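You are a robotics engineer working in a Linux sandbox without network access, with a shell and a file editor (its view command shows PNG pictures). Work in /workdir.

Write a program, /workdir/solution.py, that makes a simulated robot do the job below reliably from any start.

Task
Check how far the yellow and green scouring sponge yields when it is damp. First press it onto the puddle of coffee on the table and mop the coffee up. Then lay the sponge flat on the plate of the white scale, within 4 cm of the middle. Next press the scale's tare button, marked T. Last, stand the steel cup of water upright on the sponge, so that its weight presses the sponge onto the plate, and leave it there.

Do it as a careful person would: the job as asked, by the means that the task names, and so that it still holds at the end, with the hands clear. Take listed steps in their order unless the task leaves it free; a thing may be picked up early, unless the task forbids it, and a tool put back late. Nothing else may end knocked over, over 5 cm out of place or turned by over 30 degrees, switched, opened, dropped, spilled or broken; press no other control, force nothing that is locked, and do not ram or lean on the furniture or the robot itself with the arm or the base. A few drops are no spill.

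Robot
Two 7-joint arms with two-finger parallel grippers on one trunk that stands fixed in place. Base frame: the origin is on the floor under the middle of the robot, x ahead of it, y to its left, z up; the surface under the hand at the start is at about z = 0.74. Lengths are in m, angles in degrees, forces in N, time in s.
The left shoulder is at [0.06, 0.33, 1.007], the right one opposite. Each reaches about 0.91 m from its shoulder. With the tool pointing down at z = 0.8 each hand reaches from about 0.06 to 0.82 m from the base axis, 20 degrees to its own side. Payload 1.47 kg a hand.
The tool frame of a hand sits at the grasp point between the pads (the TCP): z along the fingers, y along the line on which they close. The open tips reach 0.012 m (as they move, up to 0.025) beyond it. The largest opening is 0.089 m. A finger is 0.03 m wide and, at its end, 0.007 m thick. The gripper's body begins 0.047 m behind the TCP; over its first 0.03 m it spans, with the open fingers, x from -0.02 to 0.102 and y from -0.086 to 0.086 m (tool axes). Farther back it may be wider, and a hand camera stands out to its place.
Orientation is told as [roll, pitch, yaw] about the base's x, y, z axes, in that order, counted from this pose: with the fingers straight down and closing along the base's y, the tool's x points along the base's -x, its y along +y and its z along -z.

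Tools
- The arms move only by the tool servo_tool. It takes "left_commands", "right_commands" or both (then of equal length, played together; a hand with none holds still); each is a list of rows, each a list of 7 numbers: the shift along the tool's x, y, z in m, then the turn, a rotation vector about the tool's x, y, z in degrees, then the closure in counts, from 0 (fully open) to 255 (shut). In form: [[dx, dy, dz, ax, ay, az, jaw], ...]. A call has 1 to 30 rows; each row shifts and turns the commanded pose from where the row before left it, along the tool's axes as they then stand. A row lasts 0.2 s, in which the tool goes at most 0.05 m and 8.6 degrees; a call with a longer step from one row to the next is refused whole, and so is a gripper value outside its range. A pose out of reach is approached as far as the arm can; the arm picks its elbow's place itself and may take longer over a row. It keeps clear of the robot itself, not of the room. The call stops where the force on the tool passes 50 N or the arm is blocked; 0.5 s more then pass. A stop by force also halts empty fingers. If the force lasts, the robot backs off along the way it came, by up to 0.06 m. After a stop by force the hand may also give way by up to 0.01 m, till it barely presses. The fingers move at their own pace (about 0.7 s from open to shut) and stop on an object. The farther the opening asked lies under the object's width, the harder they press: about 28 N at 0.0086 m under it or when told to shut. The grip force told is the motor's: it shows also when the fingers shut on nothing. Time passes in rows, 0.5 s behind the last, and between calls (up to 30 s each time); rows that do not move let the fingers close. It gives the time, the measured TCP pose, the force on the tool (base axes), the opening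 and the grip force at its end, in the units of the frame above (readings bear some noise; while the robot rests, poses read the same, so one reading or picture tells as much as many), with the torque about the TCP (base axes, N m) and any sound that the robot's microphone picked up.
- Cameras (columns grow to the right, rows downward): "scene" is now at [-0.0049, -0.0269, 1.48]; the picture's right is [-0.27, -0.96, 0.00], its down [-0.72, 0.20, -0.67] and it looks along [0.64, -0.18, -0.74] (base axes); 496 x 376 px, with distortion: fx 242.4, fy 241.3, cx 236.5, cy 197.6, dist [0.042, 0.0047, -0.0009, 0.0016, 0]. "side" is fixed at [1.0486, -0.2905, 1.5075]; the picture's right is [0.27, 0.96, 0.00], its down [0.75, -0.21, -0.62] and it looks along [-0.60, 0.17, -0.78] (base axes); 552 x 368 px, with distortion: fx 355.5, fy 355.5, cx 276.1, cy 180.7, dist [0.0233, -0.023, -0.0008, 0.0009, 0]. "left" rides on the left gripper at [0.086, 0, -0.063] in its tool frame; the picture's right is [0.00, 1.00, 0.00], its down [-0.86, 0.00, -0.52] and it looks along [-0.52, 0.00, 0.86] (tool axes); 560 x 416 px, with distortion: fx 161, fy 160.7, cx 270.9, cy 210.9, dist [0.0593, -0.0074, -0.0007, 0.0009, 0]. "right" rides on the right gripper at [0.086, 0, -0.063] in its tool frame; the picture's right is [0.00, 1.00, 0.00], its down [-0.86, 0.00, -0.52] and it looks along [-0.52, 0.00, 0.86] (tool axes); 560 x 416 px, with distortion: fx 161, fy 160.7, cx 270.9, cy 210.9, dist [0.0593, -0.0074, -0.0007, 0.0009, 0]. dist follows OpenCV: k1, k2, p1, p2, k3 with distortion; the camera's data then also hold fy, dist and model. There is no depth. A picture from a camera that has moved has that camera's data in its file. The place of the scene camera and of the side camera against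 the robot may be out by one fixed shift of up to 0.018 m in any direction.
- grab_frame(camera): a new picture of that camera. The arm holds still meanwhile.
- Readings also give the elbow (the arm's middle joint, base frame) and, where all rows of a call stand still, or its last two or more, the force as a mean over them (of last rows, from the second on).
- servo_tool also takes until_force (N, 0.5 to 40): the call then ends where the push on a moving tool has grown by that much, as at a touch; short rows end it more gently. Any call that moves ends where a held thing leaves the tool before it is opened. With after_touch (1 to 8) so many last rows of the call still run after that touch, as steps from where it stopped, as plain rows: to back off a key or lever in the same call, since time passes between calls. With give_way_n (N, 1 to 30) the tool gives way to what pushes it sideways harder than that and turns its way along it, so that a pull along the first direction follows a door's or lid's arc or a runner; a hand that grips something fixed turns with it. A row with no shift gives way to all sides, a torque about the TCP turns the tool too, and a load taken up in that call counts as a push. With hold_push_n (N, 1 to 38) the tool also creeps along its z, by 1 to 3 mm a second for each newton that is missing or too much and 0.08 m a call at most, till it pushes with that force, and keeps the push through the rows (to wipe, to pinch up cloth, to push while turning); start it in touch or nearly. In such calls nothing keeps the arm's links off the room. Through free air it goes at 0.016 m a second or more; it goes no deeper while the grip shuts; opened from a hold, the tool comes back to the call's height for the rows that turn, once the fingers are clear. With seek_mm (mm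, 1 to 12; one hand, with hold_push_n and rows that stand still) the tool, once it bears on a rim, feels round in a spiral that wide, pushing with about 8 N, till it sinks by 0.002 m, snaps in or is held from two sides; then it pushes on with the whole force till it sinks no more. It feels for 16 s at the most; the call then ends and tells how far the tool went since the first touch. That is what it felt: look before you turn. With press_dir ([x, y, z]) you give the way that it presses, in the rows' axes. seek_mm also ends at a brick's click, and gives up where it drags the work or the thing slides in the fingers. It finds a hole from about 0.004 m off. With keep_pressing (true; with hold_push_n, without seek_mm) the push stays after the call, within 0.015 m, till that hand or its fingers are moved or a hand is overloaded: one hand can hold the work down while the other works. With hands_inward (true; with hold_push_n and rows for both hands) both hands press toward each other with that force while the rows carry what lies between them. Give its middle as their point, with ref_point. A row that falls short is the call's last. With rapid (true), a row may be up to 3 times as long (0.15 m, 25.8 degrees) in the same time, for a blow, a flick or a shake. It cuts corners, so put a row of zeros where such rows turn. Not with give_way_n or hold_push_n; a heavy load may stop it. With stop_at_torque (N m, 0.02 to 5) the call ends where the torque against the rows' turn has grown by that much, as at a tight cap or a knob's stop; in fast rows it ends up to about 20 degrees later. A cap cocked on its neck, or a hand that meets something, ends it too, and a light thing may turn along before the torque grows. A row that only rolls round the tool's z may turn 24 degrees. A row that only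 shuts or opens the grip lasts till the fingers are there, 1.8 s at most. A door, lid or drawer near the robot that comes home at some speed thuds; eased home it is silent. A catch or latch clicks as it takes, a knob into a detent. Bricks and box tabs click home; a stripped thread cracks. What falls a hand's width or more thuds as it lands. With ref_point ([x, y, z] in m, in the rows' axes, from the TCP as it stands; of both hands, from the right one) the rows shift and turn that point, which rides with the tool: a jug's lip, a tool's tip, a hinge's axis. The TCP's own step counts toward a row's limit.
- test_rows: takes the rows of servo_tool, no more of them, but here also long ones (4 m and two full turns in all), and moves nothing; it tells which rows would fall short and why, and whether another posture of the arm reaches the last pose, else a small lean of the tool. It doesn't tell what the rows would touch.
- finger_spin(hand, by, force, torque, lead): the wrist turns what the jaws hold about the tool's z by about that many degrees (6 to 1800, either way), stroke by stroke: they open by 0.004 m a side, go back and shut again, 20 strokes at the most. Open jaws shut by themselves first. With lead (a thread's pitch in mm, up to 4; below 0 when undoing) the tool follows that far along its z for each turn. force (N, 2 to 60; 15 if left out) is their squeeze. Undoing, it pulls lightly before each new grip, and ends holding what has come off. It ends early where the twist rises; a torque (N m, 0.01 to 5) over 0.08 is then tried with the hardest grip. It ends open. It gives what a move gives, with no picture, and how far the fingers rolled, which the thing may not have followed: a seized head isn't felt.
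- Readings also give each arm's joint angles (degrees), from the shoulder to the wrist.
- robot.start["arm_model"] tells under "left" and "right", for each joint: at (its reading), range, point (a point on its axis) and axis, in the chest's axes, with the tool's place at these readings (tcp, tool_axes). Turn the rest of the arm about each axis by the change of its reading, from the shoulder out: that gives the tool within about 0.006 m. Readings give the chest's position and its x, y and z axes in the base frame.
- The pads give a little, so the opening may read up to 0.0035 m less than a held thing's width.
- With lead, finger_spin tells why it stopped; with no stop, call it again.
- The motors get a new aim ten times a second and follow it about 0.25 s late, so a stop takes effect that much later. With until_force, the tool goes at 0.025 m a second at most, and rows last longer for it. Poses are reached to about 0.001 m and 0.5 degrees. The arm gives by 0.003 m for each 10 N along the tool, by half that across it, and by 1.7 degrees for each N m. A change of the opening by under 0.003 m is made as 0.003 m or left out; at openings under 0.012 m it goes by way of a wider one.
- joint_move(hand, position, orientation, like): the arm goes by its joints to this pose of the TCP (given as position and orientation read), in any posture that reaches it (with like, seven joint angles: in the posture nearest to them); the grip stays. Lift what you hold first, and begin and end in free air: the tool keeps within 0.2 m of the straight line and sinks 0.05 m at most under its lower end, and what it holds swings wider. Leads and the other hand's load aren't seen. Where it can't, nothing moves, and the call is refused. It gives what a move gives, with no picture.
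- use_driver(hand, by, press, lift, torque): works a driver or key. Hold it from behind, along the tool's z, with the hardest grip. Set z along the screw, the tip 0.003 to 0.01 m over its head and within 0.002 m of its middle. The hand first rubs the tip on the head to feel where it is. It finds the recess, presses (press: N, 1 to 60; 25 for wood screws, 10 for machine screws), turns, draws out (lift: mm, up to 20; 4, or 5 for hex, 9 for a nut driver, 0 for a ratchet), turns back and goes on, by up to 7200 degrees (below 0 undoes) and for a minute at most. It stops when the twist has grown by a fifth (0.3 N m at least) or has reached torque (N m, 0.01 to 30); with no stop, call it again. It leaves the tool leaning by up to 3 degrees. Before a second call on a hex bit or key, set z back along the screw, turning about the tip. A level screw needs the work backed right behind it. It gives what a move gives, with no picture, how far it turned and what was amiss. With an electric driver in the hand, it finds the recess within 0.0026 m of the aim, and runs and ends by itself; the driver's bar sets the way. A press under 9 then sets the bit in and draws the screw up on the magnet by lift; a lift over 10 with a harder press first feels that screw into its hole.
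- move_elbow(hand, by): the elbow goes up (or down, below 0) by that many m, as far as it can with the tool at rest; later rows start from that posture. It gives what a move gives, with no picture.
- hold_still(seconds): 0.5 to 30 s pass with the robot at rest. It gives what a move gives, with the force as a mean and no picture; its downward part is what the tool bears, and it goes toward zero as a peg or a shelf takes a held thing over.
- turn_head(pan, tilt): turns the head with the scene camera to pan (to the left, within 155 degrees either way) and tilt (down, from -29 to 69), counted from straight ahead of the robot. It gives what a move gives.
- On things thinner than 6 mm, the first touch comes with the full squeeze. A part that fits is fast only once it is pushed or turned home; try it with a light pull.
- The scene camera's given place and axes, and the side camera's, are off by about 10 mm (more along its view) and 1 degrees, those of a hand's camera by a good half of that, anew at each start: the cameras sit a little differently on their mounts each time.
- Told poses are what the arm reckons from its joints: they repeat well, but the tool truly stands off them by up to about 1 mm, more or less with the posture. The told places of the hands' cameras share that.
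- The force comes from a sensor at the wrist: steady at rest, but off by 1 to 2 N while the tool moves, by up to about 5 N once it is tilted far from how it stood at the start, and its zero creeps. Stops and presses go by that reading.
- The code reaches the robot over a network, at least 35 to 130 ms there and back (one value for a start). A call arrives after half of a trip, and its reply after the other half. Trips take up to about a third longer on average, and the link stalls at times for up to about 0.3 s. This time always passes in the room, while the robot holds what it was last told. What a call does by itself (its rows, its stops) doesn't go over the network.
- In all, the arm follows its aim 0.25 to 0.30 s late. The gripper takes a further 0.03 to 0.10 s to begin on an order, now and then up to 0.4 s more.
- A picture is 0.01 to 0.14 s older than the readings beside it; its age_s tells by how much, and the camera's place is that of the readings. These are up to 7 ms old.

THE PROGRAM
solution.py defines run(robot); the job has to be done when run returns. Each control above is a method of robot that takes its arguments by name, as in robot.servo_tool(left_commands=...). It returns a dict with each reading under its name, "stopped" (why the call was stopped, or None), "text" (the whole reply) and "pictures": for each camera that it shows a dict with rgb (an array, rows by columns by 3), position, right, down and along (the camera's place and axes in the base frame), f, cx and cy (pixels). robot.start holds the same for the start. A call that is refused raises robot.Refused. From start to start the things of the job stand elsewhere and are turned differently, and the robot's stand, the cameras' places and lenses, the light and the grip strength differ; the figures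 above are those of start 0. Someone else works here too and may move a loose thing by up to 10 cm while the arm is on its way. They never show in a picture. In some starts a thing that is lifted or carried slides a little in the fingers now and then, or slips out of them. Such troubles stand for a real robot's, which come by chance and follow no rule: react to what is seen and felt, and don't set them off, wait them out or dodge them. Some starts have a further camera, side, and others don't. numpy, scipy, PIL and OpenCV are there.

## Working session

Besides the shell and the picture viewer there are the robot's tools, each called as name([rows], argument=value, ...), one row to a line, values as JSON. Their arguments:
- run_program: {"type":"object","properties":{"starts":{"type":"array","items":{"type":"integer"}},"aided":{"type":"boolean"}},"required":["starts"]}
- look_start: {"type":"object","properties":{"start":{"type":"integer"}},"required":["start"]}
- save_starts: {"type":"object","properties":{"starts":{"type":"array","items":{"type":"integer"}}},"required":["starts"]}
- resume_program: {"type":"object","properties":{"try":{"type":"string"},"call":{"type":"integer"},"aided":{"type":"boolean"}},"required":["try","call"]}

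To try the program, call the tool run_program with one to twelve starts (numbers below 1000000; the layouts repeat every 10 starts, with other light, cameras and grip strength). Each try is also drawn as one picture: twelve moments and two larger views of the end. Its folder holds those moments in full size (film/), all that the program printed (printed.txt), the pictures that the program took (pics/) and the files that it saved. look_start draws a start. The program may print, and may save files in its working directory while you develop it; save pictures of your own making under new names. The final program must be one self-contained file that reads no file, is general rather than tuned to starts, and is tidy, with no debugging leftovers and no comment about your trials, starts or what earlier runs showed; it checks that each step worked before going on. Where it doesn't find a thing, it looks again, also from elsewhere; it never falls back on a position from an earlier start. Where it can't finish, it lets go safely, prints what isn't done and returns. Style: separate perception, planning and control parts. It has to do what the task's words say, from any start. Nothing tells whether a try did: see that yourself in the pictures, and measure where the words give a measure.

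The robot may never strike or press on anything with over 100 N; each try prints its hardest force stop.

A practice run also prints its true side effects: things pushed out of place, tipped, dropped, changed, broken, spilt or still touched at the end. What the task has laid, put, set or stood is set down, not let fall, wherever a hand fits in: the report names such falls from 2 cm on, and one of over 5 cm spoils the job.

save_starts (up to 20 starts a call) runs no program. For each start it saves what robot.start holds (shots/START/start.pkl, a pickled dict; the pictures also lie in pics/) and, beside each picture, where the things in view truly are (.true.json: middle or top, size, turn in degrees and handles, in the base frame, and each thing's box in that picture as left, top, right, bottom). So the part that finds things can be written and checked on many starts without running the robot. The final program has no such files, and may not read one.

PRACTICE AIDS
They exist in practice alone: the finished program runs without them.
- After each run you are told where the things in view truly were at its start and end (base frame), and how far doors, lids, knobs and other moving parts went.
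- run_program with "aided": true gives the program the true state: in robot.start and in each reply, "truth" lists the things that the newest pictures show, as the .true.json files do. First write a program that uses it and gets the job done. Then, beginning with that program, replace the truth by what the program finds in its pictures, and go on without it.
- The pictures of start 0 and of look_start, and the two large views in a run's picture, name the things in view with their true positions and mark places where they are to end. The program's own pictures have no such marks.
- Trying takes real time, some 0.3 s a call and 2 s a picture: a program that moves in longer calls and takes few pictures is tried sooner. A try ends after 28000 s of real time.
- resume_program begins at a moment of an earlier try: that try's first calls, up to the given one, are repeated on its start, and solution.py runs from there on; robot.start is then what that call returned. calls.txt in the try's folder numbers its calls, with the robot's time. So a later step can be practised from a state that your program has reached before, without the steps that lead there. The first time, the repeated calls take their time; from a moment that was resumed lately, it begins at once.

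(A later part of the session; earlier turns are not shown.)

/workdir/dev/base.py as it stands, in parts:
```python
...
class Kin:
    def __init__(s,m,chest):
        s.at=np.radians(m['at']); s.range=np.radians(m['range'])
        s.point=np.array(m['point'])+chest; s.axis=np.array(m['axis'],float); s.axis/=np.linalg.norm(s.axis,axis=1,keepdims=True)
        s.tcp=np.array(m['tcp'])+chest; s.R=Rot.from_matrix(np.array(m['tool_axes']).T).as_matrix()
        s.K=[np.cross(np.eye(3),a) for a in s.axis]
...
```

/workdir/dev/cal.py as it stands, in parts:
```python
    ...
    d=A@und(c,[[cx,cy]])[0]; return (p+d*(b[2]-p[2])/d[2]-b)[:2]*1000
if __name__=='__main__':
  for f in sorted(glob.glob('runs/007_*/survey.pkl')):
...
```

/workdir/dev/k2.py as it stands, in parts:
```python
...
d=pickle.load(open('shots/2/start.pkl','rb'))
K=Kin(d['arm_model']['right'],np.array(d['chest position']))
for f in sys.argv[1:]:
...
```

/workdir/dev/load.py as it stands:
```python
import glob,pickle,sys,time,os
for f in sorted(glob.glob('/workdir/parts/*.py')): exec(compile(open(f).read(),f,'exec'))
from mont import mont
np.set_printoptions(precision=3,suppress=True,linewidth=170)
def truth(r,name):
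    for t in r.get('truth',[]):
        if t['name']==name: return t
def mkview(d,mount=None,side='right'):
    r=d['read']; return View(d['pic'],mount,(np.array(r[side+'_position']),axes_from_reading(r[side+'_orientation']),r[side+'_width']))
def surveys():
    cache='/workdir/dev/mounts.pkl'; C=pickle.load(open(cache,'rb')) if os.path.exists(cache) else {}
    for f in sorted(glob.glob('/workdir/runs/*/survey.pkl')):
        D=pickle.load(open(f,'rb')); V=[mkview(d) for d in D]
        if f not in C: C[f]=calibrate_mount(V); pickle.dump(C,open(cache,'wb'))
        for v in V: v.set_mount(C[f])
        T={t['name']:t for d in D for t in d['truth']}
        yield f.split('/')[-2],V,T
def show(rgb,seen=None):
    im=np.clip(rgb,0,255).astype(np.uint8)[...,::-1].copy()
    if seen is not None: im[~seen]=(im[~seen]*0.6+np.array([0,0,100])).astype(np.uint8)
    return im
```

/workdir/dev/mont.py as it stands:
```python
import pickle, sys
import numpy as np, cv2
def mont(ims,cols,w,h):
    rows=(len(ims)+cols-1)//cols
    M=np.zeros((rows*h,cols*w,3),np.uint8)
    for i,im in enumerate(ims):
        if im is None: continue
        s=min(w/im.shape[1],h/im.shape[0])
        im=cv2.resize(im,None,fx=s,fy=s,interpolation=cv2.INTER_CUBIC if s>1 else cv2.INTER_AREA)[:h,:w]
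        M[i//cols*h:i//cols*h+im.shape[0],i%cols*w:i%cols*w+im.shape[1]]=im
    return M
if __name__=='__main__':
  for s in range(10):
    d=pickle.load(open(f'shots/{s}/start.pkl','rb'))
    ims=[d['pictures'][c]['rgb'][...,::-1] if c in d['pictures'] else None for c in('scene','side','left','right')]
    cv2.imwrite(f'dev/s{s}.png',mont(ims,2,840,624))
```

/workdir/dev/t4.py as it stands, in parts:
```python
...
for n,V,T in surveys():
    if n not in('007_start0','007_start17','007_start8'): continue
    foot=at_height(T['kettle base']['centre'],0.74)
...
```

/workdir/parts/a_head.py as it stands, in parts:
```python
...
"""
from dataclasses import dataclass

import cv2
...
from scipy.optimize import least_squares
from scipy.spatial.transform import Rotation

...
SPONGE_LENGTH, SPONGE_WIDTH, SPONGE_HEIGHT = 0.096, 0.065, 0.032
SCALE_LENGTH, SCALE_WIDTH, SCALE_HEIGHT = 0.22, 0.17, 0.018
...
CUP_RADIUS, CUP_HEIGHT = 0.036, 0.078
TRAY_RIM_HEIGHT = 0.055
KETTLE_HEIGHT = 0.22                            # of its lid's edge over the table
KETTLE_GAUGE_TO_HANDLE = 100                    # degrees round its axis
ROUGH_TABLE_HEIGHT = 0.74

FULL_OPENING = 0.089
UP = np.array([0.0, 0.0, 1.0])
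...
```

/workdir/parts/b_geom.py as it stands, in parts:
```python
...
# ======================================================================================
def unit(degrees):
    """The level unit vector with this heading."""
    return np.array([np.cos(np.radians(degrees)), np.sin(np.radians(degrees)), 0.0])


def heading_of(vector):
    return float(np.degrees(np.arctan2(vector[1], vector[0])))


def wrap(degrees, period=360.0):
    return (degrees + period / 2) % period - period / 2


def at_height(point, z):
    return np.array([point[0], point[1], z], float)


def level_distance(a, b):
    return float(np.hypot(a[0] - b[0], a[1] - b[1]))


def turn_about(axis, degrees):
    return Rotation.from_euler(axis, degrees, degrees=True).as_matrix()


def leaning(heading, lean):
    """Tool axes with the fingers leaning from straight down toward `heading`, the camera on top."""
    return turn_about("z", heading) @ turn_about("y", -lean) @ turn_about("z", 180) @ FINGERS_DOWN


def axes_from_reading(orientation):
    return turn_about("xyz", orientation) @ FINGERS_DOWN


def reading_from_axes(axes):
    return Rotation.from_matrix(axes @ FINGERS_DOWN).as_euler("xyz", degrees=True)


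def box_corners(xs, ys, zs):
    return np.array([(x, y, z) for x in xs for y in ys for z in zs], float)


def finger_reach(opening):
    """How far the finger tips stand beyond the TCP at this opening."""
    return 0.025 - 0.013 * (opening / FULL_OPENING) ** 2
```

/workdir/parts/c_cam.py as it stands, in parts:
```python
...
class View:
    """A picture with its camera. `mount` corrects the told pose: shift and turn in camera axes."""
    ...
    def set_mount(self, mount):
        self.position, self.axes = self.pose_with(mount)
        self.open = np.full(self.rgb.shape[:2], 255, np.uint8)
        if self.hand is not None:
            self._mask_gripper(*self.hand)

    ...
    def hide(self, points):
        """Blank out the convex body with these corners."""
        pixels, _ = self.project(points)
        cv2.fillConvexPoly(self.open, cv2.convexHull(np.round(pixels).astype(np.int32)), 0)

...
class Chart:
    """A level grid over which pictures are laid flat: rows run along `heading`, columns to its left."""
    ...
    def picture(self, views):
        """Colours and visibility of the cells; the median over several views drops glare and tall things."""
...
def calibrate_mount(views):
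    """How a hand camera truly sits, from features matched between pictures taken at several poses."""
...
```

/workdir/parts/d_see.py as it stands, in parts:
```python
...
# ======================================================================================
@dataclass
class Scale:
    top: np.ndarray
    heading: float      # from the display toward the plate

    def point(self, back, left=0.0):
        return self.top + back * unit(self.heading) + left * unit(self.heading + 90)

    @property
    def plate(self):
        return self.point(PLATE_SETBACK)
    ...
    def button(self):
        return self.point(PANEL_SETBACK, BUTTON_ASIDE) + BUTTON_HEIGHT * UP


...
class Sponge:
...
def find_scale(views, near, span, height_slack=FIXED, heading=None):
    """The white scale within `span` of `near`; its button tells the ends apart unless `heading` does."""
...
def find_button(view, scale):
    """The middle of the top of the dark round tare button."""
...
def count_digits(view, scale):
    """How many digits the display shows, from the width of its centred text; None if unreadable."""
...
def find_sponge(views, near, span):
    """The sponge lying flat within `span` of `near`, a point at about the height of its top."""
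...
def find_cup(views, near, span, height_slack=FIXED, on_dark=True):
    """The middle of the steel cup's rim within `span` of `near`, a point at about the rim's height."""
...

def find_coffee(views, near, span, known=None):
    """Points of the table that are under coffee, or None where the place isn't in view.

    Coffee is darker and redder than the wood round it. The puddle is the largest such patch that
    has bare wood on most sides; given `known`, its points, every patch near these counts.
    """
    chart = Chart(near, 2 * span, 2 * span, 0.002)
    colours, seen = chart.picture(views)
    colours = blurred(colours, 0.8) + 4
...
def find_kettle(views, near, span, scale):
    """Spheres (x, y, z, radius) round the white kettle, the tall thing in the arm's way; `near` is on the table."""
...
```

```bash
cd /workdir; cat > parts/e_plan.py <<'E'


# ======================================================================================
# Planning: the arm in the room
# ======================================================================================
# Spheres round the arm: link, centre from the shoulder with all joints at zero, radius.
ARM_SPHERES = np.array([
    (3, 0.0525, 0.0, 0.293, 0.06), (3, 0.0525, -0.05, 0.293, 0.055), (3, 0.0525, -0.085, 0.293, 0.05),
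    (4, 0.0525, 0.06, 0.293, 0.052), (4, 0.01, 0.045, 0.35, 0.045), (4, -0.025, 0.01, 0.41, 0.045),
    (4, -0.025, 0.0, 0.455, 0.045), (5, -0.025, -0.005, 0.5, 0.042), (5, -0.025, -0.04, 0.54, 0.036),
    (5, -0.025, -0.075, 0.585, 0.034), (5, -0.025, -0.07, 0.635, 0.042), (6, -0.025, 0.0, 0.635, 0.045),
    (6, -0.025, 0.045, 0.635, 0.04), (6, -0.1, 0.0, 0.625, 0.045), (6, -0.1, 0.0, 0.68, 0.042),
    (7, -0.1, 0.0, 0.73, 0.04), (7, -0.1, 0.0, 0.78, 0.045)])
# Spheres round the open gripper and its camera: centre in tool axes, radius.
GRIPPER_SPHERES = np.array([
    (0.0, 0.045, 0.0, 0.018), (0.0, -0.045, 0.0, 0.018), (0.0, 0.055, -0.03, 0.021), (0.0, -0.055, -0.03, 0.021),
    (0.0, 0.06, -0.06, 0.027), (0.0, -0.06, -0.06, 0.027), (0.04, 0.0, -0.075, 0.03), (0.083, 0.0, -0.075, 0.032)])
# Joint angles within which the arm is neither stretched nor folded onto itself or the trunk.
EASY_RANGE = np.array([(-120, 120), (-45, 116), (-175, 175), (25, 175), (-175, 175), (-50, 140), (-175, 175)])
HOME_JOINTS = np.array([36.0, -5.0, 0.0, 125.0, 0.0, 35.0, 0.0])       # high over the middle of the table
PARK_JOINTS = np.array([5.0, -30.0, 0.0, 120.0, 0.0, 70.0, 0.0])       # drawn back to its own side
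OUTBOARD_LIMIT = 0.18       # beyond the shoulder; the room farther to the side is never surveyed
LEAST_EASE, AMPLE_EASE = 0.004, 0.035


class ArmModel:
    """Kinematics of one arm, for many postures (rows of joint angles in degrees) at once."""

    def __init__(self, told, chest, chest_axes):
        self.at, self.range = np.array(told["at"]), np.array(told["range"])
        self.pivots = chest + np.array(told["point"]) @ chest_axes
        self.hinges = np.array(told["axis"]) @ chest_axes
        self.hinges /= np.linalg.norm(self.hinges, axis=1, keepdims=True)
        self.tcp = chest + np.array(told["tcp"]) @ chest_axes
        self.tool_axes = Rotation.from_matrix((np.array(told["tool_axes"]) @ chest_axes).T).as_matrix()
        self.shoulder = self.pivots[0]
        self.outward = np.sign(self.shoulder[1])
        links = ARM_SPHERES[:, 0].astype(int) - 1
        turns, shifts = (array[0, links] for array in self._links(np.zeros((1, 7))))
        on_arm = np.einsum("sji,sj->si", turns, self.shoulder + ARM_SPHERES[:, 1:4] @ chest_axes - shifts)
        self.centres = np.vstack([on_arm, self.tcp + GRIPPER_SPHERES[:, :3] @ self.tool_axes.T])
        self.radii = np.r_[ARM_SPHERES[:, 4], GRIPPER_SPHERES[:, 3]]
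        self.carriers = np.r_[links, [6] * len(GRIPPER_SPHERES)]

    def _links(self, joints):
        """The turn and shift that carry each link from the told posture into these."""
        turn, shift, turns, shifts = np.eye(3), np.zeros(3), [], []
        for pivot, hinge, angle in zip(self.pivots, self.hinges, np.radians(joints - self.at).T):
            cross, angle = np.cross(np.eye(3), hinge), angle[:, None, None]
            place = turn @ pivot + shift
            turn = turn @ (np.eye(3) + np.sin(angle) * cross + (1 - np.cos(angle)) * (cross @ cross))
            shift = place - turn @ pivot
            turns.append(turn)
            shifts.append(shift)
        return np.stack(turns, 1), np.stack(shifts, 1)

    def pose(self, joints):
        turns, shifts = self._links(joints[None])
        return Pose(turns[0, 6] @ self.tcp + shifts[0, 6], turns[0, 6] @ self.tool_axes)

    def spheres(self, joints):
        turns, shifts = self._links(joints)
        return np.einsum("nsij,sj->nsi", turns[:, self.carriers], self.centres) + shifts[:, self.carriers]

    def solve(self, joints, positions, axes, rounds):
        """Least joint motion toward the poses, as the servo makes it; also how far each still is off."""
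        for _ in range(rounds):
            turns, shifts = self._links(joints)
            tcp = turns[:, 6] @ self.tcp + shifts[:, 6]
            twist = Rotation.from_matrix(axes @ (turns[:, 6] @ self.tool_axes).transpose(0, 2, 1)).as_rotvec()
            error = np.c_[positions - tcp, 0.25 * twist]
            hinges = np.einsum("njik,jk->nji", turns, self.hinges)
            pivots = np.einsum("njik,jk->nji", turns, self.pivots) + shifts
            columns = np.concatenate([np.cross(hinges, tcp[:, None] - pivots), 0.25 * hinges], 2)
            normal = columns.transpose(0, 2, 1) @ columns + 1e-4 * np.eye(6)
            change = np.degrees(columns @ np.linalg.solve(normal, error[..., None]))[..., 0]
            change /= np.maximum(1, np.abs(change).max(1, keepdims=True) / 17)
            joints = np.clip(joints + change, *self.range.T)
        return joints, np.linalg.norm(error, axis=1)

    def bearing(self, point):
        return heading_of(point - self.shoulder)


@dataclass
class Way:
    """One way to do a step: the lean of the fingers, their headings at its stations, and its tool poses."""
    lean: float
    headings: tuple
    route: list
    cost: float = 0.0
    entry: np.ndarray = None    # joint angles at the route's first pose


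class Planner:
    """Rates motions of one arm by their ease: the least gap (m) to the room and to the joints' limits."""

    def __init__(self, arm, table, obstacles):
        self.arm, self.table, self.obstacles = arm, table, obstacles

    def _ease(self, joints, in_transit=False):
        centres, radii = self.arm.spheres(joints), self.arm.radii
        gaps = cdist(centres.reshape(-1, 3), self.obstacles[:, :3]) - self.obstacles[:, 3]
        gaps = gaps.min(1).reshape(len(joints), -1)
        gaps = np.minimum(gaps, OUTBOARD_LIMIT - (centres[..., 1] - self.arm.shoulder[1]) * self.arm.outward)
        over_table = centres[..., 2] - self.table - (0.07 if in_transit else 0.02)
        count = len(radii) if in_transit else len(ARM_SPHERES)
        margin = np.minimum(joints - EASY_RANGE[:, 0], EASY_RANGE[:, 1] - joints).min(1)
        return np.min([(gaps - radii).min(1), (over_table - radii)[:, :count].min(1), 0.002 * margin], 0)

    def swing_ease(self, start, end):
        """Ease of moves by the joints between postures."""
        start, end = np.broadcast_arrays(np.atleast_2d(start), np.atleast_2d(end))
        return np.min([self._ease(start + share * (end - start), True) for share in np.linspace(0, 1, 16)], 0)

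    def choose(self, ways):
        """The best way, with the posture to enter it in; None if none keeps clear."""
        positions = np.array([[pose.position for pose in way.route] for way in ways])
        axes = np.array([[pose.axes for pose in way.route] for way in ways])
        swivels = np.linspace(-70, 80, 11)
        which = np.repeat(np.arange(len(ways)), len(swivels))
        toward = -self.arm.outward * self.arm.bearing(positions[0, 0])
        seeds = np.tile([(toward + swivel, 35, -1.1 * swivel, 100, 0, 40, 0) for swivel in swivels], (len(ways), 1))
        entries, miss = self.arm.solve(seeds, positions[which, 0], axes[which, 0], 40)
        joints, ease = entries, np.where(miss < 0.002, self.swing_ease(HOME_JOINTS, entries), -1.0)
        for leg in range(positions.shape[1] - 1):
            which, entries, joints, ease = (array[ease > LEAST_EASE] for array in (which, entries, joints, ease))
            if not len(which):
                return None
            start, start_axes = positions[which, leg], axes[which, leg]
            shift = positions[which, leg + 1] - start
            twist = Rotation.from_matrix(start_axes.transpose(0, 2, 1) @ axes[which, leg + 1]).as_rotvec()
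            count = int(max(np.linalg.norm(shift, axis=1).max() / 0.025, np.linalg.norm(twist, axis=1).max() / 0.1)) + 1
            for share in np.arange(1, count + 1) / count:
                turned = start_axes @ Rotation.from_rotvec(share * twist).as_matrix()
                joints, miss = self.arm.solve(joints, start + share * shift, turned, 3)
                ease = np.minimum(ease, np.where(miss < 0.002, self._ease(joints), -1.0))
        ease = np.minimum(ease, self.swing_ease(joints, HOME_JOINTS))
        costs = np.array([way.cost for way in ways])[which] + 2e-5 * np.abs(entries - HOME_JOINTS).sum(1)
        best = np.argmax(np.where(ease > LEAST_EASE, np.minimum(ease, AMPLE_EASE) - costs, -np.inf))
        return replace(ways[which[best]], entry=entries[best]) if ease[best] > LEAST_EASE else None


# ======================================================================================
# Planning: the ways to do each step
# ======================================================================================
APPROACH, HOVER = 0.13, 0.055       # heights over a grasp from which the hand looks at it
SPONGE_CARRY = 0.045                # of the sponge's underside over the table
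CUP_CARRY = TRAY_RIM_HEIGHT + 0.02  # of the cup's foot over the table
STAND_OFF = 0.11                    # short of a place, so that the held thing doesn't hide it
BEST_LEAN = 35


def sponge_pose(foot, heading, lean):
    """The tool pose that holds the sponge across its width, the middle of its underside at `foot`."""
    return Pose(foot + SPONGE_HEIGHT * UP - 0.003 * unit(heading), leaning(heading, lean))


def cup_pose(rim, heading, lean):
    """The tool pose that has the cup's rim between the pads and clear of the gripper's body."""
    axes = leaning(heading, lean)
    return Pose(rim + min(0.016, 0.041 - CUP_RADIUS * np.sin(np.radians(lean))) * axes[:, 2], axes)


def press_pose(button, heading, lean):
    """The tool pose that has the lower edge of the shut finger tips on the button."""
    axes = leaning(heading, lean)
    return Pose(button - axes @ [-0.015, 0.0, finger_reach(0.0)], axes)


def sponge_ways(arm, sponge, table, puddle, goal, goal_headings):
    """Take the sponge, mop at `puddle` unless that is None, and lay it at `goal`."""
    ways, carry = [], table + SPONGE_CARRY
    mop_headings = [arm.bearing(puddle) + turn * arm.outward for turn in (0, 35)] if puddle is not None else [None]
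    for flip, lean, mop, lay in product((0, 180), (43, 35, 27, 18, 8), mop_headings, goal_headings):
        take = wrap(sponge.heading + flip)
        grasp = sponge_pose(sponge.top - SPONGE_HEIGHT * UP, take, lean)
        route = [grasp.raised(APPROACH), grasp, sponge_pose(at_height(sponge.top, carry), take, lean)]
        if puddle is not None:
            wipe = sponge_pose(puddle, mop, lean)
            route += [wipe.raised(SPONGE_CARRY), wipe, wipe.raised(SPONGE_CARRY),
                      sponge_pose(at_height(puddle - STAND_OFF * unit(mop), carry + 0.02), mop, lean)]
        down = sponge_pose(goal, lay, lean)
        route += [sponge_pose(at_height(goal - STAND_OFF * unit(lay), carry), lay, lean),
                  sponge_pose(at_height(goal, carry), lay, lean), down, down.raised(APPROACH)]
        ways.append(Way(lean, (take, mop, lay), route, 3e-4 * abs(lean - BEST_LEAN) + 3e-5 * abs(wrap(take - lay))))
    return ways


def tare_ways(arm, button):
    ways = []
    for turn, lean in product((-40, -20, 0, 20, 40), (35, 25, 45)):
        heading = arm.bearing(button) + turn
        press = press_pose(button, heading, lean)
        route = [press.raised(APPROACH), press, press.raised(APPROACH)]
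        ways.append(Way(lean, (heading,), route, 3e-4 * abs(lean - BEST_LEAN) + 1e-4 * abs(turn)))
    return ways


def short_of(goal, start):
    """The point on the level way from `start` that is STAND_OFF short of `goal`, at the height of `start`."""
    return at_height(goal + min(STAND_OFF, level_distance(goal, start)) * unit(heading_of(start - goal)), start[2])


def cup_ways(arm, rim, table, seat):
    """Take the cup by its rim and stand it on `seat`."""
    ways, lifted = [], at_height(rim, table + CUP_CARRY + CUP_HEIGHT)
    for take, lean, turn in product(range(-75, 76, 15), (27, 35, 43, 50, 57), (-30, -10, 10)):
        stand = arm.bearing(seat) - turn * arm.outward
        grasp, down = cup_pose(rim, take, lean), cup_pose(seat + CUP_HEIGHT * UP, stand, lean)
        route = [grasp.raised(APPROACH), grasp, cup_pose(lifted, take, lean),
                 cup_pose(short_of(seat, lifted), (take + stand) / 2, lean),
                 cup_pose(at_height(seat, lifted[2]), stand, lean), down, down.raised(HOVER), down.raised(0.1)]
        ways.append(Way(lean, (take, stand), route, 3e-4 * abs(lean - BEST_LEAN) + 3e-5 * abs(take - stand)))
    return ways


def mopping_strokes(coffee, heading):
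    """The puddle's middle, and points for the sponge's middle that sweep its underside over all of it."""
    axes = np.array([unit(heading), unit(heading + 90)])
    low, high = (coffee @ axes.T).min(0), (coffee @ axes.T).max(0)
    middle = at_height((low + high) / 2 @ axes, coffee[0, 2])
    ahead, aside = np.maximum((high - low) / 2 - [0.028, 0.012], 0.01)
    lanes = np.linspace(-ahead, ahead, 2 + int(ahead / 0.015))
    return middle, [middle + np.array([lane, side * (-1) ** i * aside]) @ axes
                    for i, lane in enumerate(lanes) for side in (1, -1)]


def survey_poses(arm, table, again):
    """High poses from which the hand's camera sees the table from several sides; others when looking `again`."""
    if again:
        spots = [(0.42, 0.15, 0, 20), (0.5, -0.1, 30, 15), (0.62, -0.02, 45, 35), (0.66, 0.12, -10, 35), (0.55, 0.2, -25, 30)]
    else:
        spots = [(0.45, 0.05, 30, 25), (0.6, -0.06, 65, 30), (0.68, 0.1, 10, 50), (0.6, 0.15, 10, 5), (0.62, 0.24, -40, 25)]
    return [Pose(np.array([ahead, aside * arm.outward, table + 0.34 + 0.08 * max(aside, 0)]),
                 leaning(-heading * arm.outward, lean)) for ahead, aside, heading, lean in spots]
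E
python3 - <<'E'
s=open('parts/a_head.py').read()
s=s.replace('from dataclasses import dataclass\n','from dataclasses import dataclass, replace\nfrom itertools import product\n').replace('from scipy.spatial.transform','from scipy.spatial.distance import cdist\nfrom scipy.spatial.transform')
s=s.replace('TRAY_RIM_HEIGHT = 0.055','TRAY_FLOOR_HEIGHT, TRAY_RIM_HEIGHT = 0.008, 0.055')
open('parts/a_head.py','w').write(s)
s=open('parts/b_geom.py').read()
s=s.replace('def unit(degrees):','''@dataclass
class Pose:
    position: np.ndarray
    axes: np.ndarray    # the tool's x, y and z as columns

    def raised(self, rise):
        return Pose(self.position + rise * UP, self.axes)


def unit(degrees):''')
open('parts/b_geom.py','w').write(s)
E
cd dev; cat > t6.py <<'E'
from load import *
st=pickle.load(open('../shots/0/start.pkl','rb'))
A={s:ArmModel(st['arm_model'][s],np.array(st['chest position']),np.array(st['chest axes'])) for s in('left','right')}
for s,a in A.items():
    for q in (HOME_JOINTS,PARK_JOINTS):
        p=a.pose(q); S=a.spheres(q[None])[0]; print(s,p.position,reading_from_axes(p.axes),p.axes[:,2],(S[:,1]-a.radii).min(),(S[:,1]+a.radii).max())
def report(P,w,t):
    if w is None: print('    none',round(time.time()-t,1)); return
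    q=w.entry[None]; es=[]
    for a,b in zip(w.route,w.route[1:]):
        tw=Rotation.from_matrix(a.axes.T@b.axes).as_rotvec(); e=1
        for s in np.linspace(0,1,15):
            q,m=P.arm.solve(q,a.position+s*(b.position-a.position),a.axes@Rotation.from_rotvec(s*tw).as_matrix(),3); e=min(e,P._ease(q)[0])
        es.append(round(e*1000))
    print('    lean',w.lean,[None if h is None else round(h) for h in w.headings],'entry',w.entry.round(),'end',q[0].round(),es,round(time.time()-t,1))
if __name__=='__main__':
  for n,V,T in surveys():
    if n in('007_start15','007_start17'): continue
    V5=V[:5]; tz=0.74
    sc=find_scale(V5,np.array([0.7,-0.1,0.758]),0.3)
    sp=find_sponge(V5,np.array([0.65,-0.1,tz+SPONGE_HEIGHT]),0.4); cup=find_cup(V5,np.array([0.7,-0.1,tz+0.086]),0.4)
    w=find_coffee(V5,np.array([0.65,-0.1,tz]),0.4); K=find_kettle(V5,np.array([0.7,-0.1,tz]),0.45,sc)
    a=A['right']; O=np.vstack([K,np.c_[A['left'].spheres(PARK_JOINTS[None])[0],A['left'].radii]]); P=Planner(a,tz,O)
    print(n,sp.top,round(sp.heading))
    t=time.time(); report(P,P.choose(sponge_ways(a,sp,tz,w.mean(0),sc.plate,[a.bearing(sc.plate)+x for x in(0,-20)])),t)
    if n[-1] in '056':
        t=time.time(); report(P,P.choose(tare_ways(a,sc.button)),t)
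        t=time.time(); report(P,P.choose(cup_ways(a,cup,tz,sc.plate+SPONGE_HEIGHT*UP)),t)
E
python3 t6.py
```

```text
left [0.493 0.015 1.008] [  0.002  25.005 143.997] [ 0.342 -0.249 -0.906] -0.0453144160340381 0.41484551174043743
left [0.456 0.295 1.158] [  0.002  20.005 174.997] [ 0.341 -0.03  -0.94 ] 0.1972616158168011 0.45059309578828716
right [ 0.493 -0.015  1.008] [  -0.006   24.994 -144.002] [ 0.342  0.248 -0.906] -0.4330335300807409 0.04526167777473186
right [ 0.456 -0.295  1.158] [  -0.004   19.994 -175.001] [ 0.341  0.03  -0.94 ] -0.4734699023943189 -0.21046518108525306
007_start0 [ 0.443 -0.1    0.772] 8
    lean 35 [8, 35, -2] entry [ 28. -12.   2. 151. -59.  14.  77.] end [  8.  45.  18.  73. -43.  36.  49.] [47, 50, 60, 50, 50, 89, 90, 95, 68, 68] 0.9
    lean 35 [16] entry [ 35.  22. -19. 112.  23.  12. -17.] end [ 36.  22. -19. 112.  24.  12. -18.] [36, 36] 0.2
    lean 35 [-45, -12] entry [ 20.  45. -19.  69. -19.  48.  64.] end [ 25.  46.  -6.  64. -21.  42.  46.] [36, 36, 47, 86, 86, 84, 77] 1.3
007_start1 [ 0.599 -0.12   0.772] -48
    lean 35 [-48, 0, -2] entry [ 41.  21. -10. 106. -40.  53. 104.] end [ 12.  44.  11.  74. -36.  34.  46.] [50, 50, 95, 50, 50, 95, 95, 95, 68, 68] 0.9
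007_start2 [ 0.43  -0.076  0.772] -78
    lean 35 [102, 35, 18] entry [  21.   -1.   -1.  135.   47.   51. -113.] end [ 43.  48. -36.  76.  44.  31. -25.] [50, 50, 78, 50, 50, 80, 84, 87, 68, 68] 0.8
007_start3 [0.44  0.    0.772] 87
    lean 35 [87, 35, 18] entry [ 29.   2.   5. 134.  54.  34. -96.] end [ 43.  49. -36.  76.  44.  31. -25.] [50, 50, 83, 50, 50, 79, 84, 86, 68, 68] 1.0
007_start4 [ 0.578 -0.148  0.772] 82
    lean 35 [-98, 0, -2] entry [ 39.  37. -11.  79. -21.  87. 132.] end [ 12.  45.  12.  73. -37.  34.  46.] [50, 50, 79, 50, 50, 95, 95, 95, 68, 68] 0.9
007_start5 [ 0.536 -0.183  0.772] 80
    lean 27 [80, 31, 15] entry [  7.   5.   2. 126.  37.  46. -97.] end [ 34.  46. -28.  73.  29.  40. -15.] [35, 35, 57, 58, 58, 58, 58, 81, 76, 76] 0.9
    lean 35 [12] entry [ 32.  20. -19. 116.  23.  11. -17.] end [ 33.  20. -20. 116.  24.  11. -18.] [50, 50] 0.2
    lean 35 [-45, -15] entry [ 16.  43. -18.  72. -20.  45.  62.] end [ 23.  42.  -7.  70. -22.  40.  48.] [35, 35, 45, 95, 99, 97, 91] 1.6
007_start6 [ 0.559 -0.129  0.772] -60
    lean 35 [-60, 33, -3] entry [ 41.  20.  -7. 107. -37.  62. 116.] end [ 13.  59.  13.  48. -34.  44.  39.] [50, 50, 95, 50, 50, 87, 87, 51, 49, 46] 0.9
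    lean 35 [15] entry [ 32.  31. -18.  99.  24.  17. -16.] end [ 32.  31. -18.  99.  24.  17. -17.] [40, 40] 0.2
    lean 43 [-45, -13] entry [ 16.  57. -15.  49. -28.  51.  69.] end [ 22.  60.  -3.  44. -30.  43.  50.] [36, 36, 42, 48, 48, 45, 37] 1.2
007_start7 [0.747 0.096 0.772] 0
    lean 35 [0, 33, -3] entry [ 47.  59. -23.  54.  -3.  41.  41.] end [ 29.  59. -20.  51.   4.  39.  24.] [50, 50, 62, 50, 50, 76, 76, 57, 55, 51] 0.5
007_start8 [ 0.444 -0.081  0.772] -73
    lean 35 [107, 35, 18] entry [  37.    3.  -19.  129.   45.   57. -117.] end [ 46.  50. -41.  76.  50.  33. -28.] [50, 50, 75, 50, 50, 90, 90, 90, 68, 68] 0.8
007_start9 [0.43  0.014 0.772] 47
    lean 35 [47, 35, 18] entry [ 14.  -2.  34. 146.  33.   0. -31.] end [ 37.  45. -26.  78.  33.  28. -19.] [44, 44, 58, 50, 50, 65, 65, 68, 68, 68] 0.9
```

```bash
cd /workdir; sed -i 's/HOME_JOINTS = np.array(\[36.0, -5.0, 0.0, 125.0, 0.0, 35.0, 0.0\])      /HOME_JOINTS = np.array([34.0, -14.0, 0.0, 118.0, 0.0, 47.0, 0.0])     /' parts/e_plan.py; cat > parts/f_ctl.py <<'E'


# ======================================================================================
# Control: a hand
# ======================================================================================
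class Setback(Exception):
    """A step didn't work; the hand lets go, looks round afresh and tries again."""


class Impasse(Exception):
    """The job can't be taken any further."""


class Hand:
    def __init__(self, robot, side):
        self.robot, self.side, self.reading = robot, side, robot.start
        self.arm = ArmModel(robot.start["arm_model"][side], np.array(robot.start["chest position"]),
                            np.array(robot.start["chest axes"]))
        self.jaw = 0
        self.mount = None       # of its camera, once calibrated
        self.taken_at = None    # the pose in which it took what it holds

    def read(self, name):
        return np.array(self.reading[f"{self.side}_{name}"], float)

    @property
    def pose(self):
        return Pose(self.read("position"), axes_from_reading(self.read("orientation")))

    @property
    def joints(self):
        return self.read("joint angles")

    def _servo(self, rows, **options):
        """Play the rows; the reason for a stop, or None."""
        for first in range(0, len(rows), 30):
            self.reading = self.robot.servo_tool(**{f"{self.side}_commands": rows[first:first + 30]}, **options)
            if self.reading["stopped"]:
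                return self.reading["stopped"]
        return None

    def _rows(self, poses, step, turn):
        rows, here = [], self.pose
        for goal in poses:
            twist = Rotation.from_matrix(here.axes.T @ goal.axes).as_rotvec(degrees=True)
            shift = goal.position - here.position
            count = int(max(np.linalg.norm(shift) / step, np.linalg.norm(twist) / turn)) + 1
            for row in range(count):
                axes = here.axes @ Rotation.from_rotvec(twist * row / count, degrees=True).as_matrix()
                rows.append([*(shift @ axes / count).tolist(), *(twist / count).tolist(), self.jaw])
            here = goal
        return rows

    def go(self, *poses, step=0.035, turn=7.0, **options):
        """Move through the poses on straight lines; `step` (m) and `turn` (degrees) a row set the pace."""
        stopped = self._servo(self._rows(poses, step, turn), **options)
        if stopped or np.linalg.norm(self.pose.position - poses[-1].position) > 0.008:
            raise Setback(stopped or f"the {self.side} hand fell short of its aim")

    def swing(self, joints):
        """Move by the joints into this posture."""
        pose = self.arm.pose(joints)
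        self.reading = self.robot.joint_move(hand=self.side, position=pose.position.tolist(),
                                             orientation=reading_from_axes(pose.axes).tolist(), like=joints.tolist())
        if self.reading["stopped"] or np.abs(self.joints - joints).max() > 15:
            raise Setback(self.reading["stopped"] or f"the {self.side} arm took another posture than planned")

    def rise_to(self, height):
        if self.pose.position[2] < height - 0.005:
            self._servo(self._rows([Pose(at_height(self.pose.position, height), self.pose.axes)], 0.02, 7.0))

    def set_opening(self, opening):
        self.jaw = int(round(255 * (1 - opening / FULL_OPENING)))
        self._servo([[0.0] * 6 + [self.jaw]])

    def let_go(self):
        """Open in two stages, so that the thing settles before the fingers leave it."""
        self.set_opening(min(self.read("width") + 0.004, FULL_OPENING))
        self.set_opening(FULL_OPENING)
        self.taken_at = None

    def grips(self, narrowest, widest, force):
        return narrowest < self.read("width") < widest and self.read("gripper_force") > force

    def upward_force(self, seconds=0.5):
        self.reading = self.robot.hold_still(seconds=seconds)
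        return self.read("wrist_force")[2]

    def touch_down(self, lowest, force, step=0.002):
        """Sink no farther than `lowest` until something bears the hand; whether something does."""
        free = self.upward_force()
        for _ in range(5):
            stopped = self._servo(self._rows([lowest], step, 2.0), until_force=force)
            if self.upward_force() - free > 1.2:
                return True
            if not stopped:
                break
        return False

    def look(self, hide=None, past_fingers=False):
        """A picture from the hand's camera; `hide` gives the corners of a held thing, from the TCP."""
        pose = self.pose
        view = View(self.robot.grab_frame(camera=self.side)["pictures"][self.side], self.mount,
                    (pose.position, pose.axes, self.read("width"), not past_fingers))
        if hide is not None:
            view.hide(pose.position + hide)
        return view


# ======================================================================================
# Control: the job
# ======================================================================================
STEPS = ("mopping up the coffee", "laying the sponge on the scale", "taring the scale", "standing the cup on the sponge")
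ATTEMPTS = 9
NUDGE = 0.015           # a thing found farther than this from its last place calls for a new plan
PLATE_TOLERANCE = 0.025


class Job:
    def __init__(self, robot):
        self.robot = robot
        self.hands = [Hand(robot, "right"), Hand(robot, "left")]
        self.hand = self.hands[0]       # the one at work; the other is parked
        self.table = ROUGH_TABLE_HEIGHT
        self.scale = self.sponge = self.cup = self.coffee = None
        self.kettle = np.zeros((0, 4))
        self.balked = []                # (place, heading, lean) of grasps that met something on the way down
        self.mopped = self.tared = self.cup_set = self.cup_confirmed = False

    @property
    def sponge_laid(self):
        return (self.mopped and self.sponge is not None
                and level_distance(self.sponge.top, self.scale.plate) < PLATE_TOLERANCE)

    def run(self):
        try:
            self.lift_hands()
            for _ in range(ATTEMPTS):
                try:
                    self.work()
                    break
                except (Setback, self.robot.Refused) as setback:
                    print(f"Setback: {setback}")
                    self.back_off()
        except (Impasse, Setback, self.robot.Refused) as impasse:
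            print(f"Stopping: {impasse}")
        finally:
            self.stand_clear()
        done = (self.mopped, self.sponge_laid, self.tared, self.cup_confirmed)
        left = [step for step, is_done in zip(STEPS, done) if not is_done]
        print("Not done: " + ", ".join(left) + "." if left else "All done.")

    def work(self):
        if not self.cup_set:
            self.survey()
            for _ in range(2):
                if not self.sponge_laid:
                    self.move_sponge()
            if not self.sponge_laid:
                raise Setback("the sponge isn't on the middle of the plate")
            if not self.tared:
                self.tare()
            self.move_cup()
        self.confirm_cup()

    # ---- getting about ----------------------------------------------------------------
    def planner(self, hand):
        other = next(each.arm for each in self.hands if each is not hand)
        parked = np.c_[other.spheres(PARK_JOINTS[None])[0], other.radii + 0.02]
        return Planner(hand.arm, self.table, np.vstack([self.kettle, parked]))

    def swing(self, joints):
        """Take the working arm into a posture, by way of its home unless the direct way is clear."""
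        if self.planner(self.hand).swing_ease(self.hand.joints, joints)[0] < 0.025:
            self.hand.swing(HOME_JOINTS)
        self.hand.swing(joints)

    def lift_hands(self):
        for hand in self.hands:
            hand.rise_to(self.table + 0.39)
        self.hands[1].swing(PARK_JOINTS)

    def change_to(self, hand):
        if hand is not self.hand:
            self.swing(PARK_JOINTS)
            self.hand = hand
        if hand.mount is None:
            self.look_round()

    def begin(self, *choices):
        """Bring a hand to the start of the best way, out of the first choice (ways for an arm) that has one."""
        for ways_for, hand in product(choices, self.hands):
            way = self.planner(hand).choose([self.marked_down(way) for way in ways_for(hand.arm)])
            if way is not None:
                self.change_to(hand)
                self.swing(way.entry)
                return way
        raise Setback("no arm has a clear way for the next step")

    def marked_down(self, way):
        balks = sum(1 + (lean == way.lean) for place, heading, lean in self.balked
                    if level_distance(place, way.route[1].position) < 0.02 and abs(wrap(heading - way.headings[0])) < 10)
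        return replace(way, cost=way.cost + 0.02 * balks)

    def back_off(self):
        """Put a held thing back where it was taken, open the fingers and rise clear."""
        hand = self.hand
        if hand.taken_at is not None and hand.grips(0.03, FULL_OPENING, 2.0):
            rise = max(hand.pose.position[2] - hand.taken_at.position[2], SPONGE_CARRY)
            if level_distance(hand.pose.position, hand.taken_at.position) > 0.005:
                hand.rise_to(hand.taken_at.position[2] + rise)
                hand.go(hand.taken_at.raised(rise), step=0.012, turn=3.0)
            hand.touch_down(hand.taken_at.raised(-0.005), 3.0, step=0.003)
        if hand.jaw:
            hand.rise_to(self.table + SPONGE_HEIGHT)
            hand.let_go()
        hand.rise_to(self.table + SPONGE_HEIGHT + APPROACH + 0.03)

    def stand_clear(self):
        try:
            self.back_off()
            self.hand.swing(HOME_JOINTS)
        except (Setback, self.robot.Refused) as setback:
            print(f"The hand stays where it is: {setback}")

    # ---- looking ----------------------------------------------------------------------
    def look_round(self, again=False):
        """Pictures from high over the table; the first such round also calibrates the hand's camera."""
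        hand, views = self.hand, []
        hand.swing(HOME_JOINTS)
        for pose in survey_poses(hand.arm, self.table, again):
            hand.go(pose)
            views.append(hand.look())
        if hand.mount is None:
            hand.mount = calibrate_mount(views)
            for view in views if hand.mount is not None else ():
                view.set_mount(hand.mount)
        return views

    def survey(self):
        """Find all things, looking from further places and with the other hand while one is missing."""
        self.sponge = self.cup = scale = None
        for hand, again in product(self.hands, (False, True)):
            if hand is not self.hand:
                self.swing(PARK_JOINTS)
                self.hand = hand
            views = self.look_round(again)
            if hand.mount is None:
                continue
            scale = scale or self.note_scale(views)
            if scale is None:
                continue
            if self.coffee is None:
                self.coffee = find_coffee(views, at_height(WORK_AREA, self.table), WORK_SPAN)
            if not len(self.kettle):
                self.kettle = find_kettle(views, at_height(WORK_AREA, self.table), WORK_SPAN, scale)
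            self.sponge = self.sponge or locate_sponge(views, self.table, scale)
            self.cup = locate_cup(views, self.table) if self.cup is None else self.cup
            if self.coffee is not None and self.sponge is not None and self.cup is not None:
                return
        found = {"scale": scale, "coffee": self.coffee, "sponge": self.sponge, "cup": self.cup}
        raise Impasse("can't find the " + " or the ".join(name for name, thing in found.items() if thing is None))

    def note_scale(self, views):
        """Find the scale, and from it the table's height where that differs from the told one."""
        scale = find_scale(views, at_height(WORK_AREA, self.table + SCALE_HEIGHT), WORK_SPAN - 0.1, 0.02)
        if scale is not None:
            error = scale.top[2] - SCALE_HEIGHT - self.table
            self.table += error - np.clip(error, -0.004, 0.004)
            self.scale = Scale(at_height(scale.top, self.table + SCALE_HEIGHT), scale.heading)
        return scale

    def recheck_scale(self, view):
        scale = find_scale([view], self.scale.top, 0.11, heading=self.scale.heading)
        if scale is None or level_distance(scale.top, self.scale.top) > NUDGE:
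            raise Setback("the scale isn't where it was")
        self.scale = scale

    def recheck_sponge(self, view):
        sponge = find_sponge([view], self.sponge.top, 0.04)
        turn = 0.0 if sponge is None else wrap(sponge.heading - self.sponge.heading, 180)
        if sponge is None or level_distance(sponge.top, self.sponge.top) > NUDGE or abs(turn) > 12:
            raise Setback("the sponge isn't where it was")
        self.sponge = Sponge(sponge.top, self.sponge.heading + turn)

    def recheck_cup(self, view):
        rim = find_cup([view], self.cup, 0.03)
        if rim is None or level_distance(rim, self.cup) > NUDGE:
            raise Setback("the cup isn't where it was")
        self.cup = rim

    def sink_onto(self, way, grasp_by_sight):
        """Lower the open hand round a thing in stages, looking before each and again before the fingers shut."""
        hand = self.hand
        hand.go(grasp_by_sight().raised(HOVER), step=0.02)
        grasp = grasp_by_sight()
        try:
            hand.go(grasp.raised(HOVER - 0.01), grasp, step=0.005, until_force=5.0)
        except Setback:
            self.balked.append((grasp.position, way.headings[0], way.lean))
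            raise
        grasp = grasp_by_sight()
        if level_distance(grasp.position, hand.pose.position) > 0.002:
            hand.go(grasp, step=0.005)

    # ---- the sponge -------------------------------------------------------------------
    def move_sponge(self):
        """Take the sponge, mop, and lay it on the plate; or, where no one grasp serves, nearer and better turned."""
        middle = self.coffee.mean(0)
        puddle = None if self.mopped else middle
        turned = self.hands[0].arm.bearing(middle)

        def to_plate(arm):
            headings = [arm.bearing(self.scale.plate) + turn * arm.outward for turn in (0, 20)]
            return sponge_ways(arm, self.sponge, self.table, puddle, self.scale.plate, headings)

        def to_table(arm):
            return sponge_ways(arm, self.sponge, self.table, puddle, middle, [turned, turned - 45, turned - 180])

        way = self.begin(to_plate, to_table)
        self.take_sponge(way)
        if not self.mopped:
            self.mop(way.headings[1], way.lean)
        self.lay_sponge(way.headings[2], way.lean, level_distance(way.route[-1].position, middle) > 0.01, middle)

    def take_sponge(self, way):
        hand, flip = self.hand, way.headings[0] - self.sponge.heading

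        def grasp_by_sight():
            self.recheck_sponge(hand.look())
            return sponge_pose(self.sponge.top - SPONGE_HEIGHT * UP, self.sponge.heading + flip, way.lean)

        self.sink_onto(way, grasp_by_sight)
        hand.set_opening(SPONGE_WIDTH - 0.018)
        hand.taken_at, self.sponge, self.tared = hand.pose, None, False
        hand.go(Pose(at_height(hand.pose.position, self.table + SPONGE_CARRY + SPONGE_HEIGHT), hand.pose.axes), step=0.015)
        self.require_sponge()

    def require_sponge(self):
        if not self.hand.grips(0.04, SPONGE_WIDTH, 2.0):
            raise Setback("the sponge isn't in the fingers")

    def look_past_sponge(self, heading):
        self.require_sponge()
        body = box_corners((-0.055, 0.06), (-0.04, 0.04), (-SPONGE_HEIGHT - 0.005, 0.003))
        return self.hand.look(hide=body @ turn_about("z", heading).T)

    def mop(self, heading, lean):
        hand = self.hand
        middle, strokes = mopping_strokes(self.coffee, heading)
        for force in (5.0, 7.0, 9.0):
            level = sponge_pose(middle, heading, lean)
            hand.go(level.raised(SPONGE_CARRY), step=0.025)
            self.require_sponge()
            if not hand.touch_down(level.raised(-0.005), force, step=0.004):
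                raise Setback("the sponge didn't meet the table")
            pressed = (hand.pose.position[2] - level.position[2] - 0.002) * UP
            hand.go(level.raised(pressed[2]), step=0.002)
            hand.upward_force(1.5)
            path = [*strokes, *strokes[-2::-1], *strokes[1:], middle]
            hand.go(*(sponge_pose(point + pressed, heading, lean) for point in path), step=0.008)
            aside = sponge_pose(middle - STAND_OFF * unit(heading), heading, lean)
            hand.go(level.raised(SPONGE_CARRY), aside.raised(SPONGE_CARRY + 0.02), step=0.02)
            left = find_coffee([self.look_past_sponge(heading)], middle, 0.1, known=self.coffee)
            if left is not None and len(left) <= 0.01 * len(self.coffee):
                self.mopped = True
                return
        raise Setback("some coffee is still on the table")

    def lay_sponge(self, heading, lean, on_plate, spot):
        hand, carry = self.hand, self.table + SPONGE_CARRY
        goal = self.scale.plate if on_plate else spot
        hand.go(sponge_pose(at_height(goal - STAND_OFF * unit(heading), carry), heading, lean), step=0.025)
        if on_plate:
            self.recheck_scale(self.look_past_sponge(heading))
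            goal = self.scale.plate
        down = sponge_pose(goal, heading, lean)
        hand.go(sponge_pose(at_height(goal, carry), heading, lean), step=0.02)
        self.require_sponge()
        if not hand.touch_down(down.raised(-0.005), 3.0, step=0.003):
            raise Setback("the sponge didn't come to rest")
        hand.let_go()
        hand.go(down.raised(HOVER), down.raised(APPROACH), step=0.02)
        self.sponge = find_sponge([hand.look()], goal + SPONGE_HEIGHT * UP, 0.05)
        if self.sponge is None:
            raise Setback("the sponge isn't lying where it was laid")

    # ---- the tare ---------------------------------------------------------------------
    def tare(self):
        way = self.begin(lambda arm: tare_ways(arm, self.scale.button))
        hand, heading = self.hand, way.headings[0]
        self.recheck_scale(hand.look())
        for force in (6.0, 9.0, 12.0):
            hand.go(press_pose(self.scale.button, heading, way.lean).raised(0.04), step=0.02)
            button = find_button(hand.look(), self.scale)
            if button is None:
                raise Setback("the tare button isn't where it was")
            press = press_pose(button, heading, way.lean)
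            hand.set_opening(0.0)
            hand.go(press.raised(0.012), step=0.01)
            pressed = hand.touch_down(press.raised(-0.008), force)
            hand.go(press.raised(HOVER), step=0.015)
            hand.set_opening(FULL_OPENING)
            if pressed and self.read_digits(press.raised(HOVER), heading, lambda digits: digits == 1):
                self.tared = True
                hand.go(press.raised(APPROACH))
                return
        raise Setback("the scale doesn't show zero")

    def read_digits(self, pose, heading, as_wanted):
        """Whether the number of digits on the display is as wanted, seen from `pose` or from near it."""
        for back, left, rise in ((0.0, 0.0, 0.0), (0.03, 0.04, 0.02), (0.06, 0.0, 0.05)):
            if rise:
                shift = -back * unit(heading) + left * unit(heading + 90) + rise * UP
                self.hand.go(Pose(pose.position + shift, pose.axes))
            digits = count_digits(self.hand.look(), self.scale)
            if digits is not None and as_wanted(digits):
                return True
        return False

    # ---- the cup ----------------------------------------------------------------------
    def move_cup(self):
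        way = self.begin(lambda arm: cup_ways(arm, self.cup, self.table, self.sponge.top))
        hand, (take, stand) = self.hand, way.headings

        def grasp_by_sight():
            self.recheck_cup(hand.look(past_fingers=True))
            return cup_pose(self.cup, take, way.lean)

        self.sink_onto(way, grasp_by_sight)
        hand.set_opening(2 * CUP_RADIUS + 0.003)
        hand.set_opening(2 * CUP_RADIUS - 0.015)
        hand.taken_at = hand.pose
        rim = at_height(self.cup, self.table + CUP_CARRY + CUP_HEIGHT)
        hand.go(cup_pose(rim, take, way.lean), step=0.008)
        self.require_cup()

        between, rim = (take + stand) / 2, short_of(self.sponge.top, rim)
        hand.go(cup_pose(rim, between, way.lean), step=0.005, turn=2.0, until_force=7.0)
        self.require_cup()
        body = box_corners((-0.04, 0.04), (-0.04, 0.04), (-CUP_HEIGHT, 0.0)) @ turn_about("z", between).T
        self.recheck_sponge(hand.look(hide=body + rim - hand.pose.position))

        rim = at_height(self.sponge.top, rim[2])
        hand.go(cup_pose(rim, stand, way.lean), step=0.005, turn=2.0, until_force=7.0)
        self.require_cup()
        seen = find_cup([hand.look(past_fingers=True)], rim, 0.012, on_dark=False)
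        slide = np.zeros(3) if seen is None else seen - rim
        down = cup_pose(self.sponge.top + CUP_HEIGHT * UP - slide, stand, way.lean)
        if level_distance(down.position, hand.pose.position) > 0.002:
            hand.go(Pose(at_height(down.position, hand.pose.position[2]), down.axes), step=0.003)
        if not hand.touch_down(down.raised(-0.01), 3.5):
            raise Setback("the cup didn't come to rest on the sponge")
        hand.let_go()
        self.cup_set = True
        hand.go(down.raised(HOVER), step=0.008)

    def require_cup(self):
        if not self.hand.grips(2 * CUP_RADIUS - 0.011, 2 * CUP_RADIUS + 0.006, 8.0):
            raise Setback("the cup isn't in the fingers")

    def confirm_cup(self):
        """The rim must be over the sponge at the height of an upright cup, and the scale must bear it."""
        hand, expected = self.hand, self.sponge.top + (CUP_HEIGHT - 0.001) * UP
        pose, heading = hand.pose, heading_of(hand.pose.axes[:, 0])
        for back in (0.0, 0.04, 0.08):
            if back:
                hand.go(Pose(pose.position + back * (0.6 * UP - unit(heading)), pose.axes))
            rim = find_cup([hand.look()], expected, 0.03, on_dark=False)
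            if rim is not None and level_distance(rim, expected) < NUDGE:
                self.cup_confirmed = self.read_digits(hand.pose, heading, lambda digits: digits > 1)
                break
        hand.rise_to(expected[2] + 0.09)


def run(robot):
    Job(robot).run()
E
python3 - <<'E'
s=open('parts/d_see.py').read()
s=s.replace('def find_coffee(','''def locate_sponge(views, table, scale):
    """The sponge anywhere in the work area, on the table or on the scale."""
    return (find_sponge(views, scale.top + SPONGE_HEIGHT * UP, 0.06)
            or find_sponge(views, at_height(WORK_AREA, table + SPONGE_HEIGHT), WORK_SPAN))


def locate_cup(views, table):
    """The cup's rim anywhere in the work area, with the cup on the tray or on the table."""
    rim = find_cup(views, at_height(WORK_AREA, table + TRAY_FLOOR_HEIGHT + CUP_HEIGHT), WORK_SPAN - 0.05)
    if rim is None:
        return None
    colours, seen = Chart(at_height(rim, table), 0.13, 0.13, 0.005).picture(views)
    on_tray = np.median(colours[seen][:, 0]) < 100
    return rim if on_tray else rim - TRAY_FLOOR_HEIGHT * UP


def find_coffee(''')
open('parts/d_see.py','w').write(s)
s=open('parts/a_head.py').read()
s=s.replace('ROUGH_TABLE_HEIGHT = 0.74\n','ROUGH_TABLE_HEIGHT = 0.74\nWORK_AREA, WORK_SPAN = (0.62, -0.05), 0.42      # the middle and half the side of what the arms can reach\n')
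open('parts/a_head.py','w').write(s)
E
cat > dev/debug_tail.py <<'E'


# ---- development logging ----
import pickle as _pickle, traceback as _tb, time as _time
_LOG = []
def _log(*a):
    with open('log.txt', 'a') as f: print(*a, file=f)
def _fmt(x):
    if isinstance(x, np.ndarray): return str(np.round(x, 4).tolist()) if x.size < 8 else f'<{len(x)}>'
    if isinstance(x, (Scale, Sponge)): return f'{_fmt(x.top)} {x.heading:.1f}'
    return str(x)
class _Robot:
    def __init__(s, r): s._r = r; s.start = r.start; s.Refused = r.Refused; s.n = 0
    def __getattr__(s, name):
        def call(**kw):
            s.n += 1
            try: r = getattr(s._r, name)(**kw)
            except Exception as e: _log(s.n, name, 'REFUSED', e); raise
            who = [f.name for f in _tb.extract_stack()[:-1] if not f.name.startswith('_')][-3:]
            if name == 'grab_frame':
                _log(s.n, 'look', len(_LOG), '/'.join(who), *[f"{t['name']}={t['centre']}" for t in r.get('truth', []) if t['name'] in ('sponge', 'steel cup')]); return r
            k = 'left' if 'left_commands' in kw or kw.get('hand') == 'left' else 'right'
            _log(s.n, name[:5], '/'.join(who), k[0], 't', r['time'], 'p', r[k + '_position'], 'o', r[k + '_orientation'], 'F', r[k + '_wrist_force'], 'w', r[k + '_width'], 'g', r[k + '_gripper_force'],
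                 'q', [round(x) for x in r[k + '_joint angles']], r['stopped'] or '', *[l for l in r['text'].split('\n') if 'sound' in l or 'hear' in l])
            return r
        return call
def _wrap(name):
    f = globals()[name]
    def g(*a, **k):
        r = f(*a, **k); _log('    ', name, '->', _fmt(r)); return r
    globals()[name] = g
for _n in ('find_scale', 'find_button', 'count_digits', 'find_sponge', 'find_cup', 'find_coffee', 'find_kettle', 'calibrate_mount', 'locate_cup'): _wrap(_n)
_look = Hand.look
def _look2(self, *a, **k):
    v = _look(self, *a, **k); _LOG.append(v); return v
Hand.look = _look2
_choose = Planner.choose
def _choose2(self, ways):
    w = _choose(self, ways); _log('     way', w and (w.lean, [h and round(h) for h in w.headings], w.entry.round().tolist())); return w
Planner.choose = _choose2
def run(robot):
    global print
    import builtins
    def print(*a, **k):
        builtins.print(*a, **k)
        if 'file' not in k: _log('PRINT', *a)
    try: Job(_Robot(robot)).run()
    finally: _pickle.dump([dict(v.__dict__, open=np.packbits(v.open > 0)) for v in _LOG], open('views.pkl', 'wb'))
E
cat > build.sh <<'E'
#!/bin/sh
cd /workdir; if [ "$1" = final ]; then cat parts/*.py > solution.py; else cat parts/*.py dev/debug_tail.py > solution.py; fi; python3 -m py_compile solution.py && wc -l solution.py
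E
chmod +x build.sh; ./build.sh; df -h /workdir | tail -1; du -sh runs
```

```text
1321 solution.py
/dev/vda        252G  1.8G   80G   3% /
246M	runs
```

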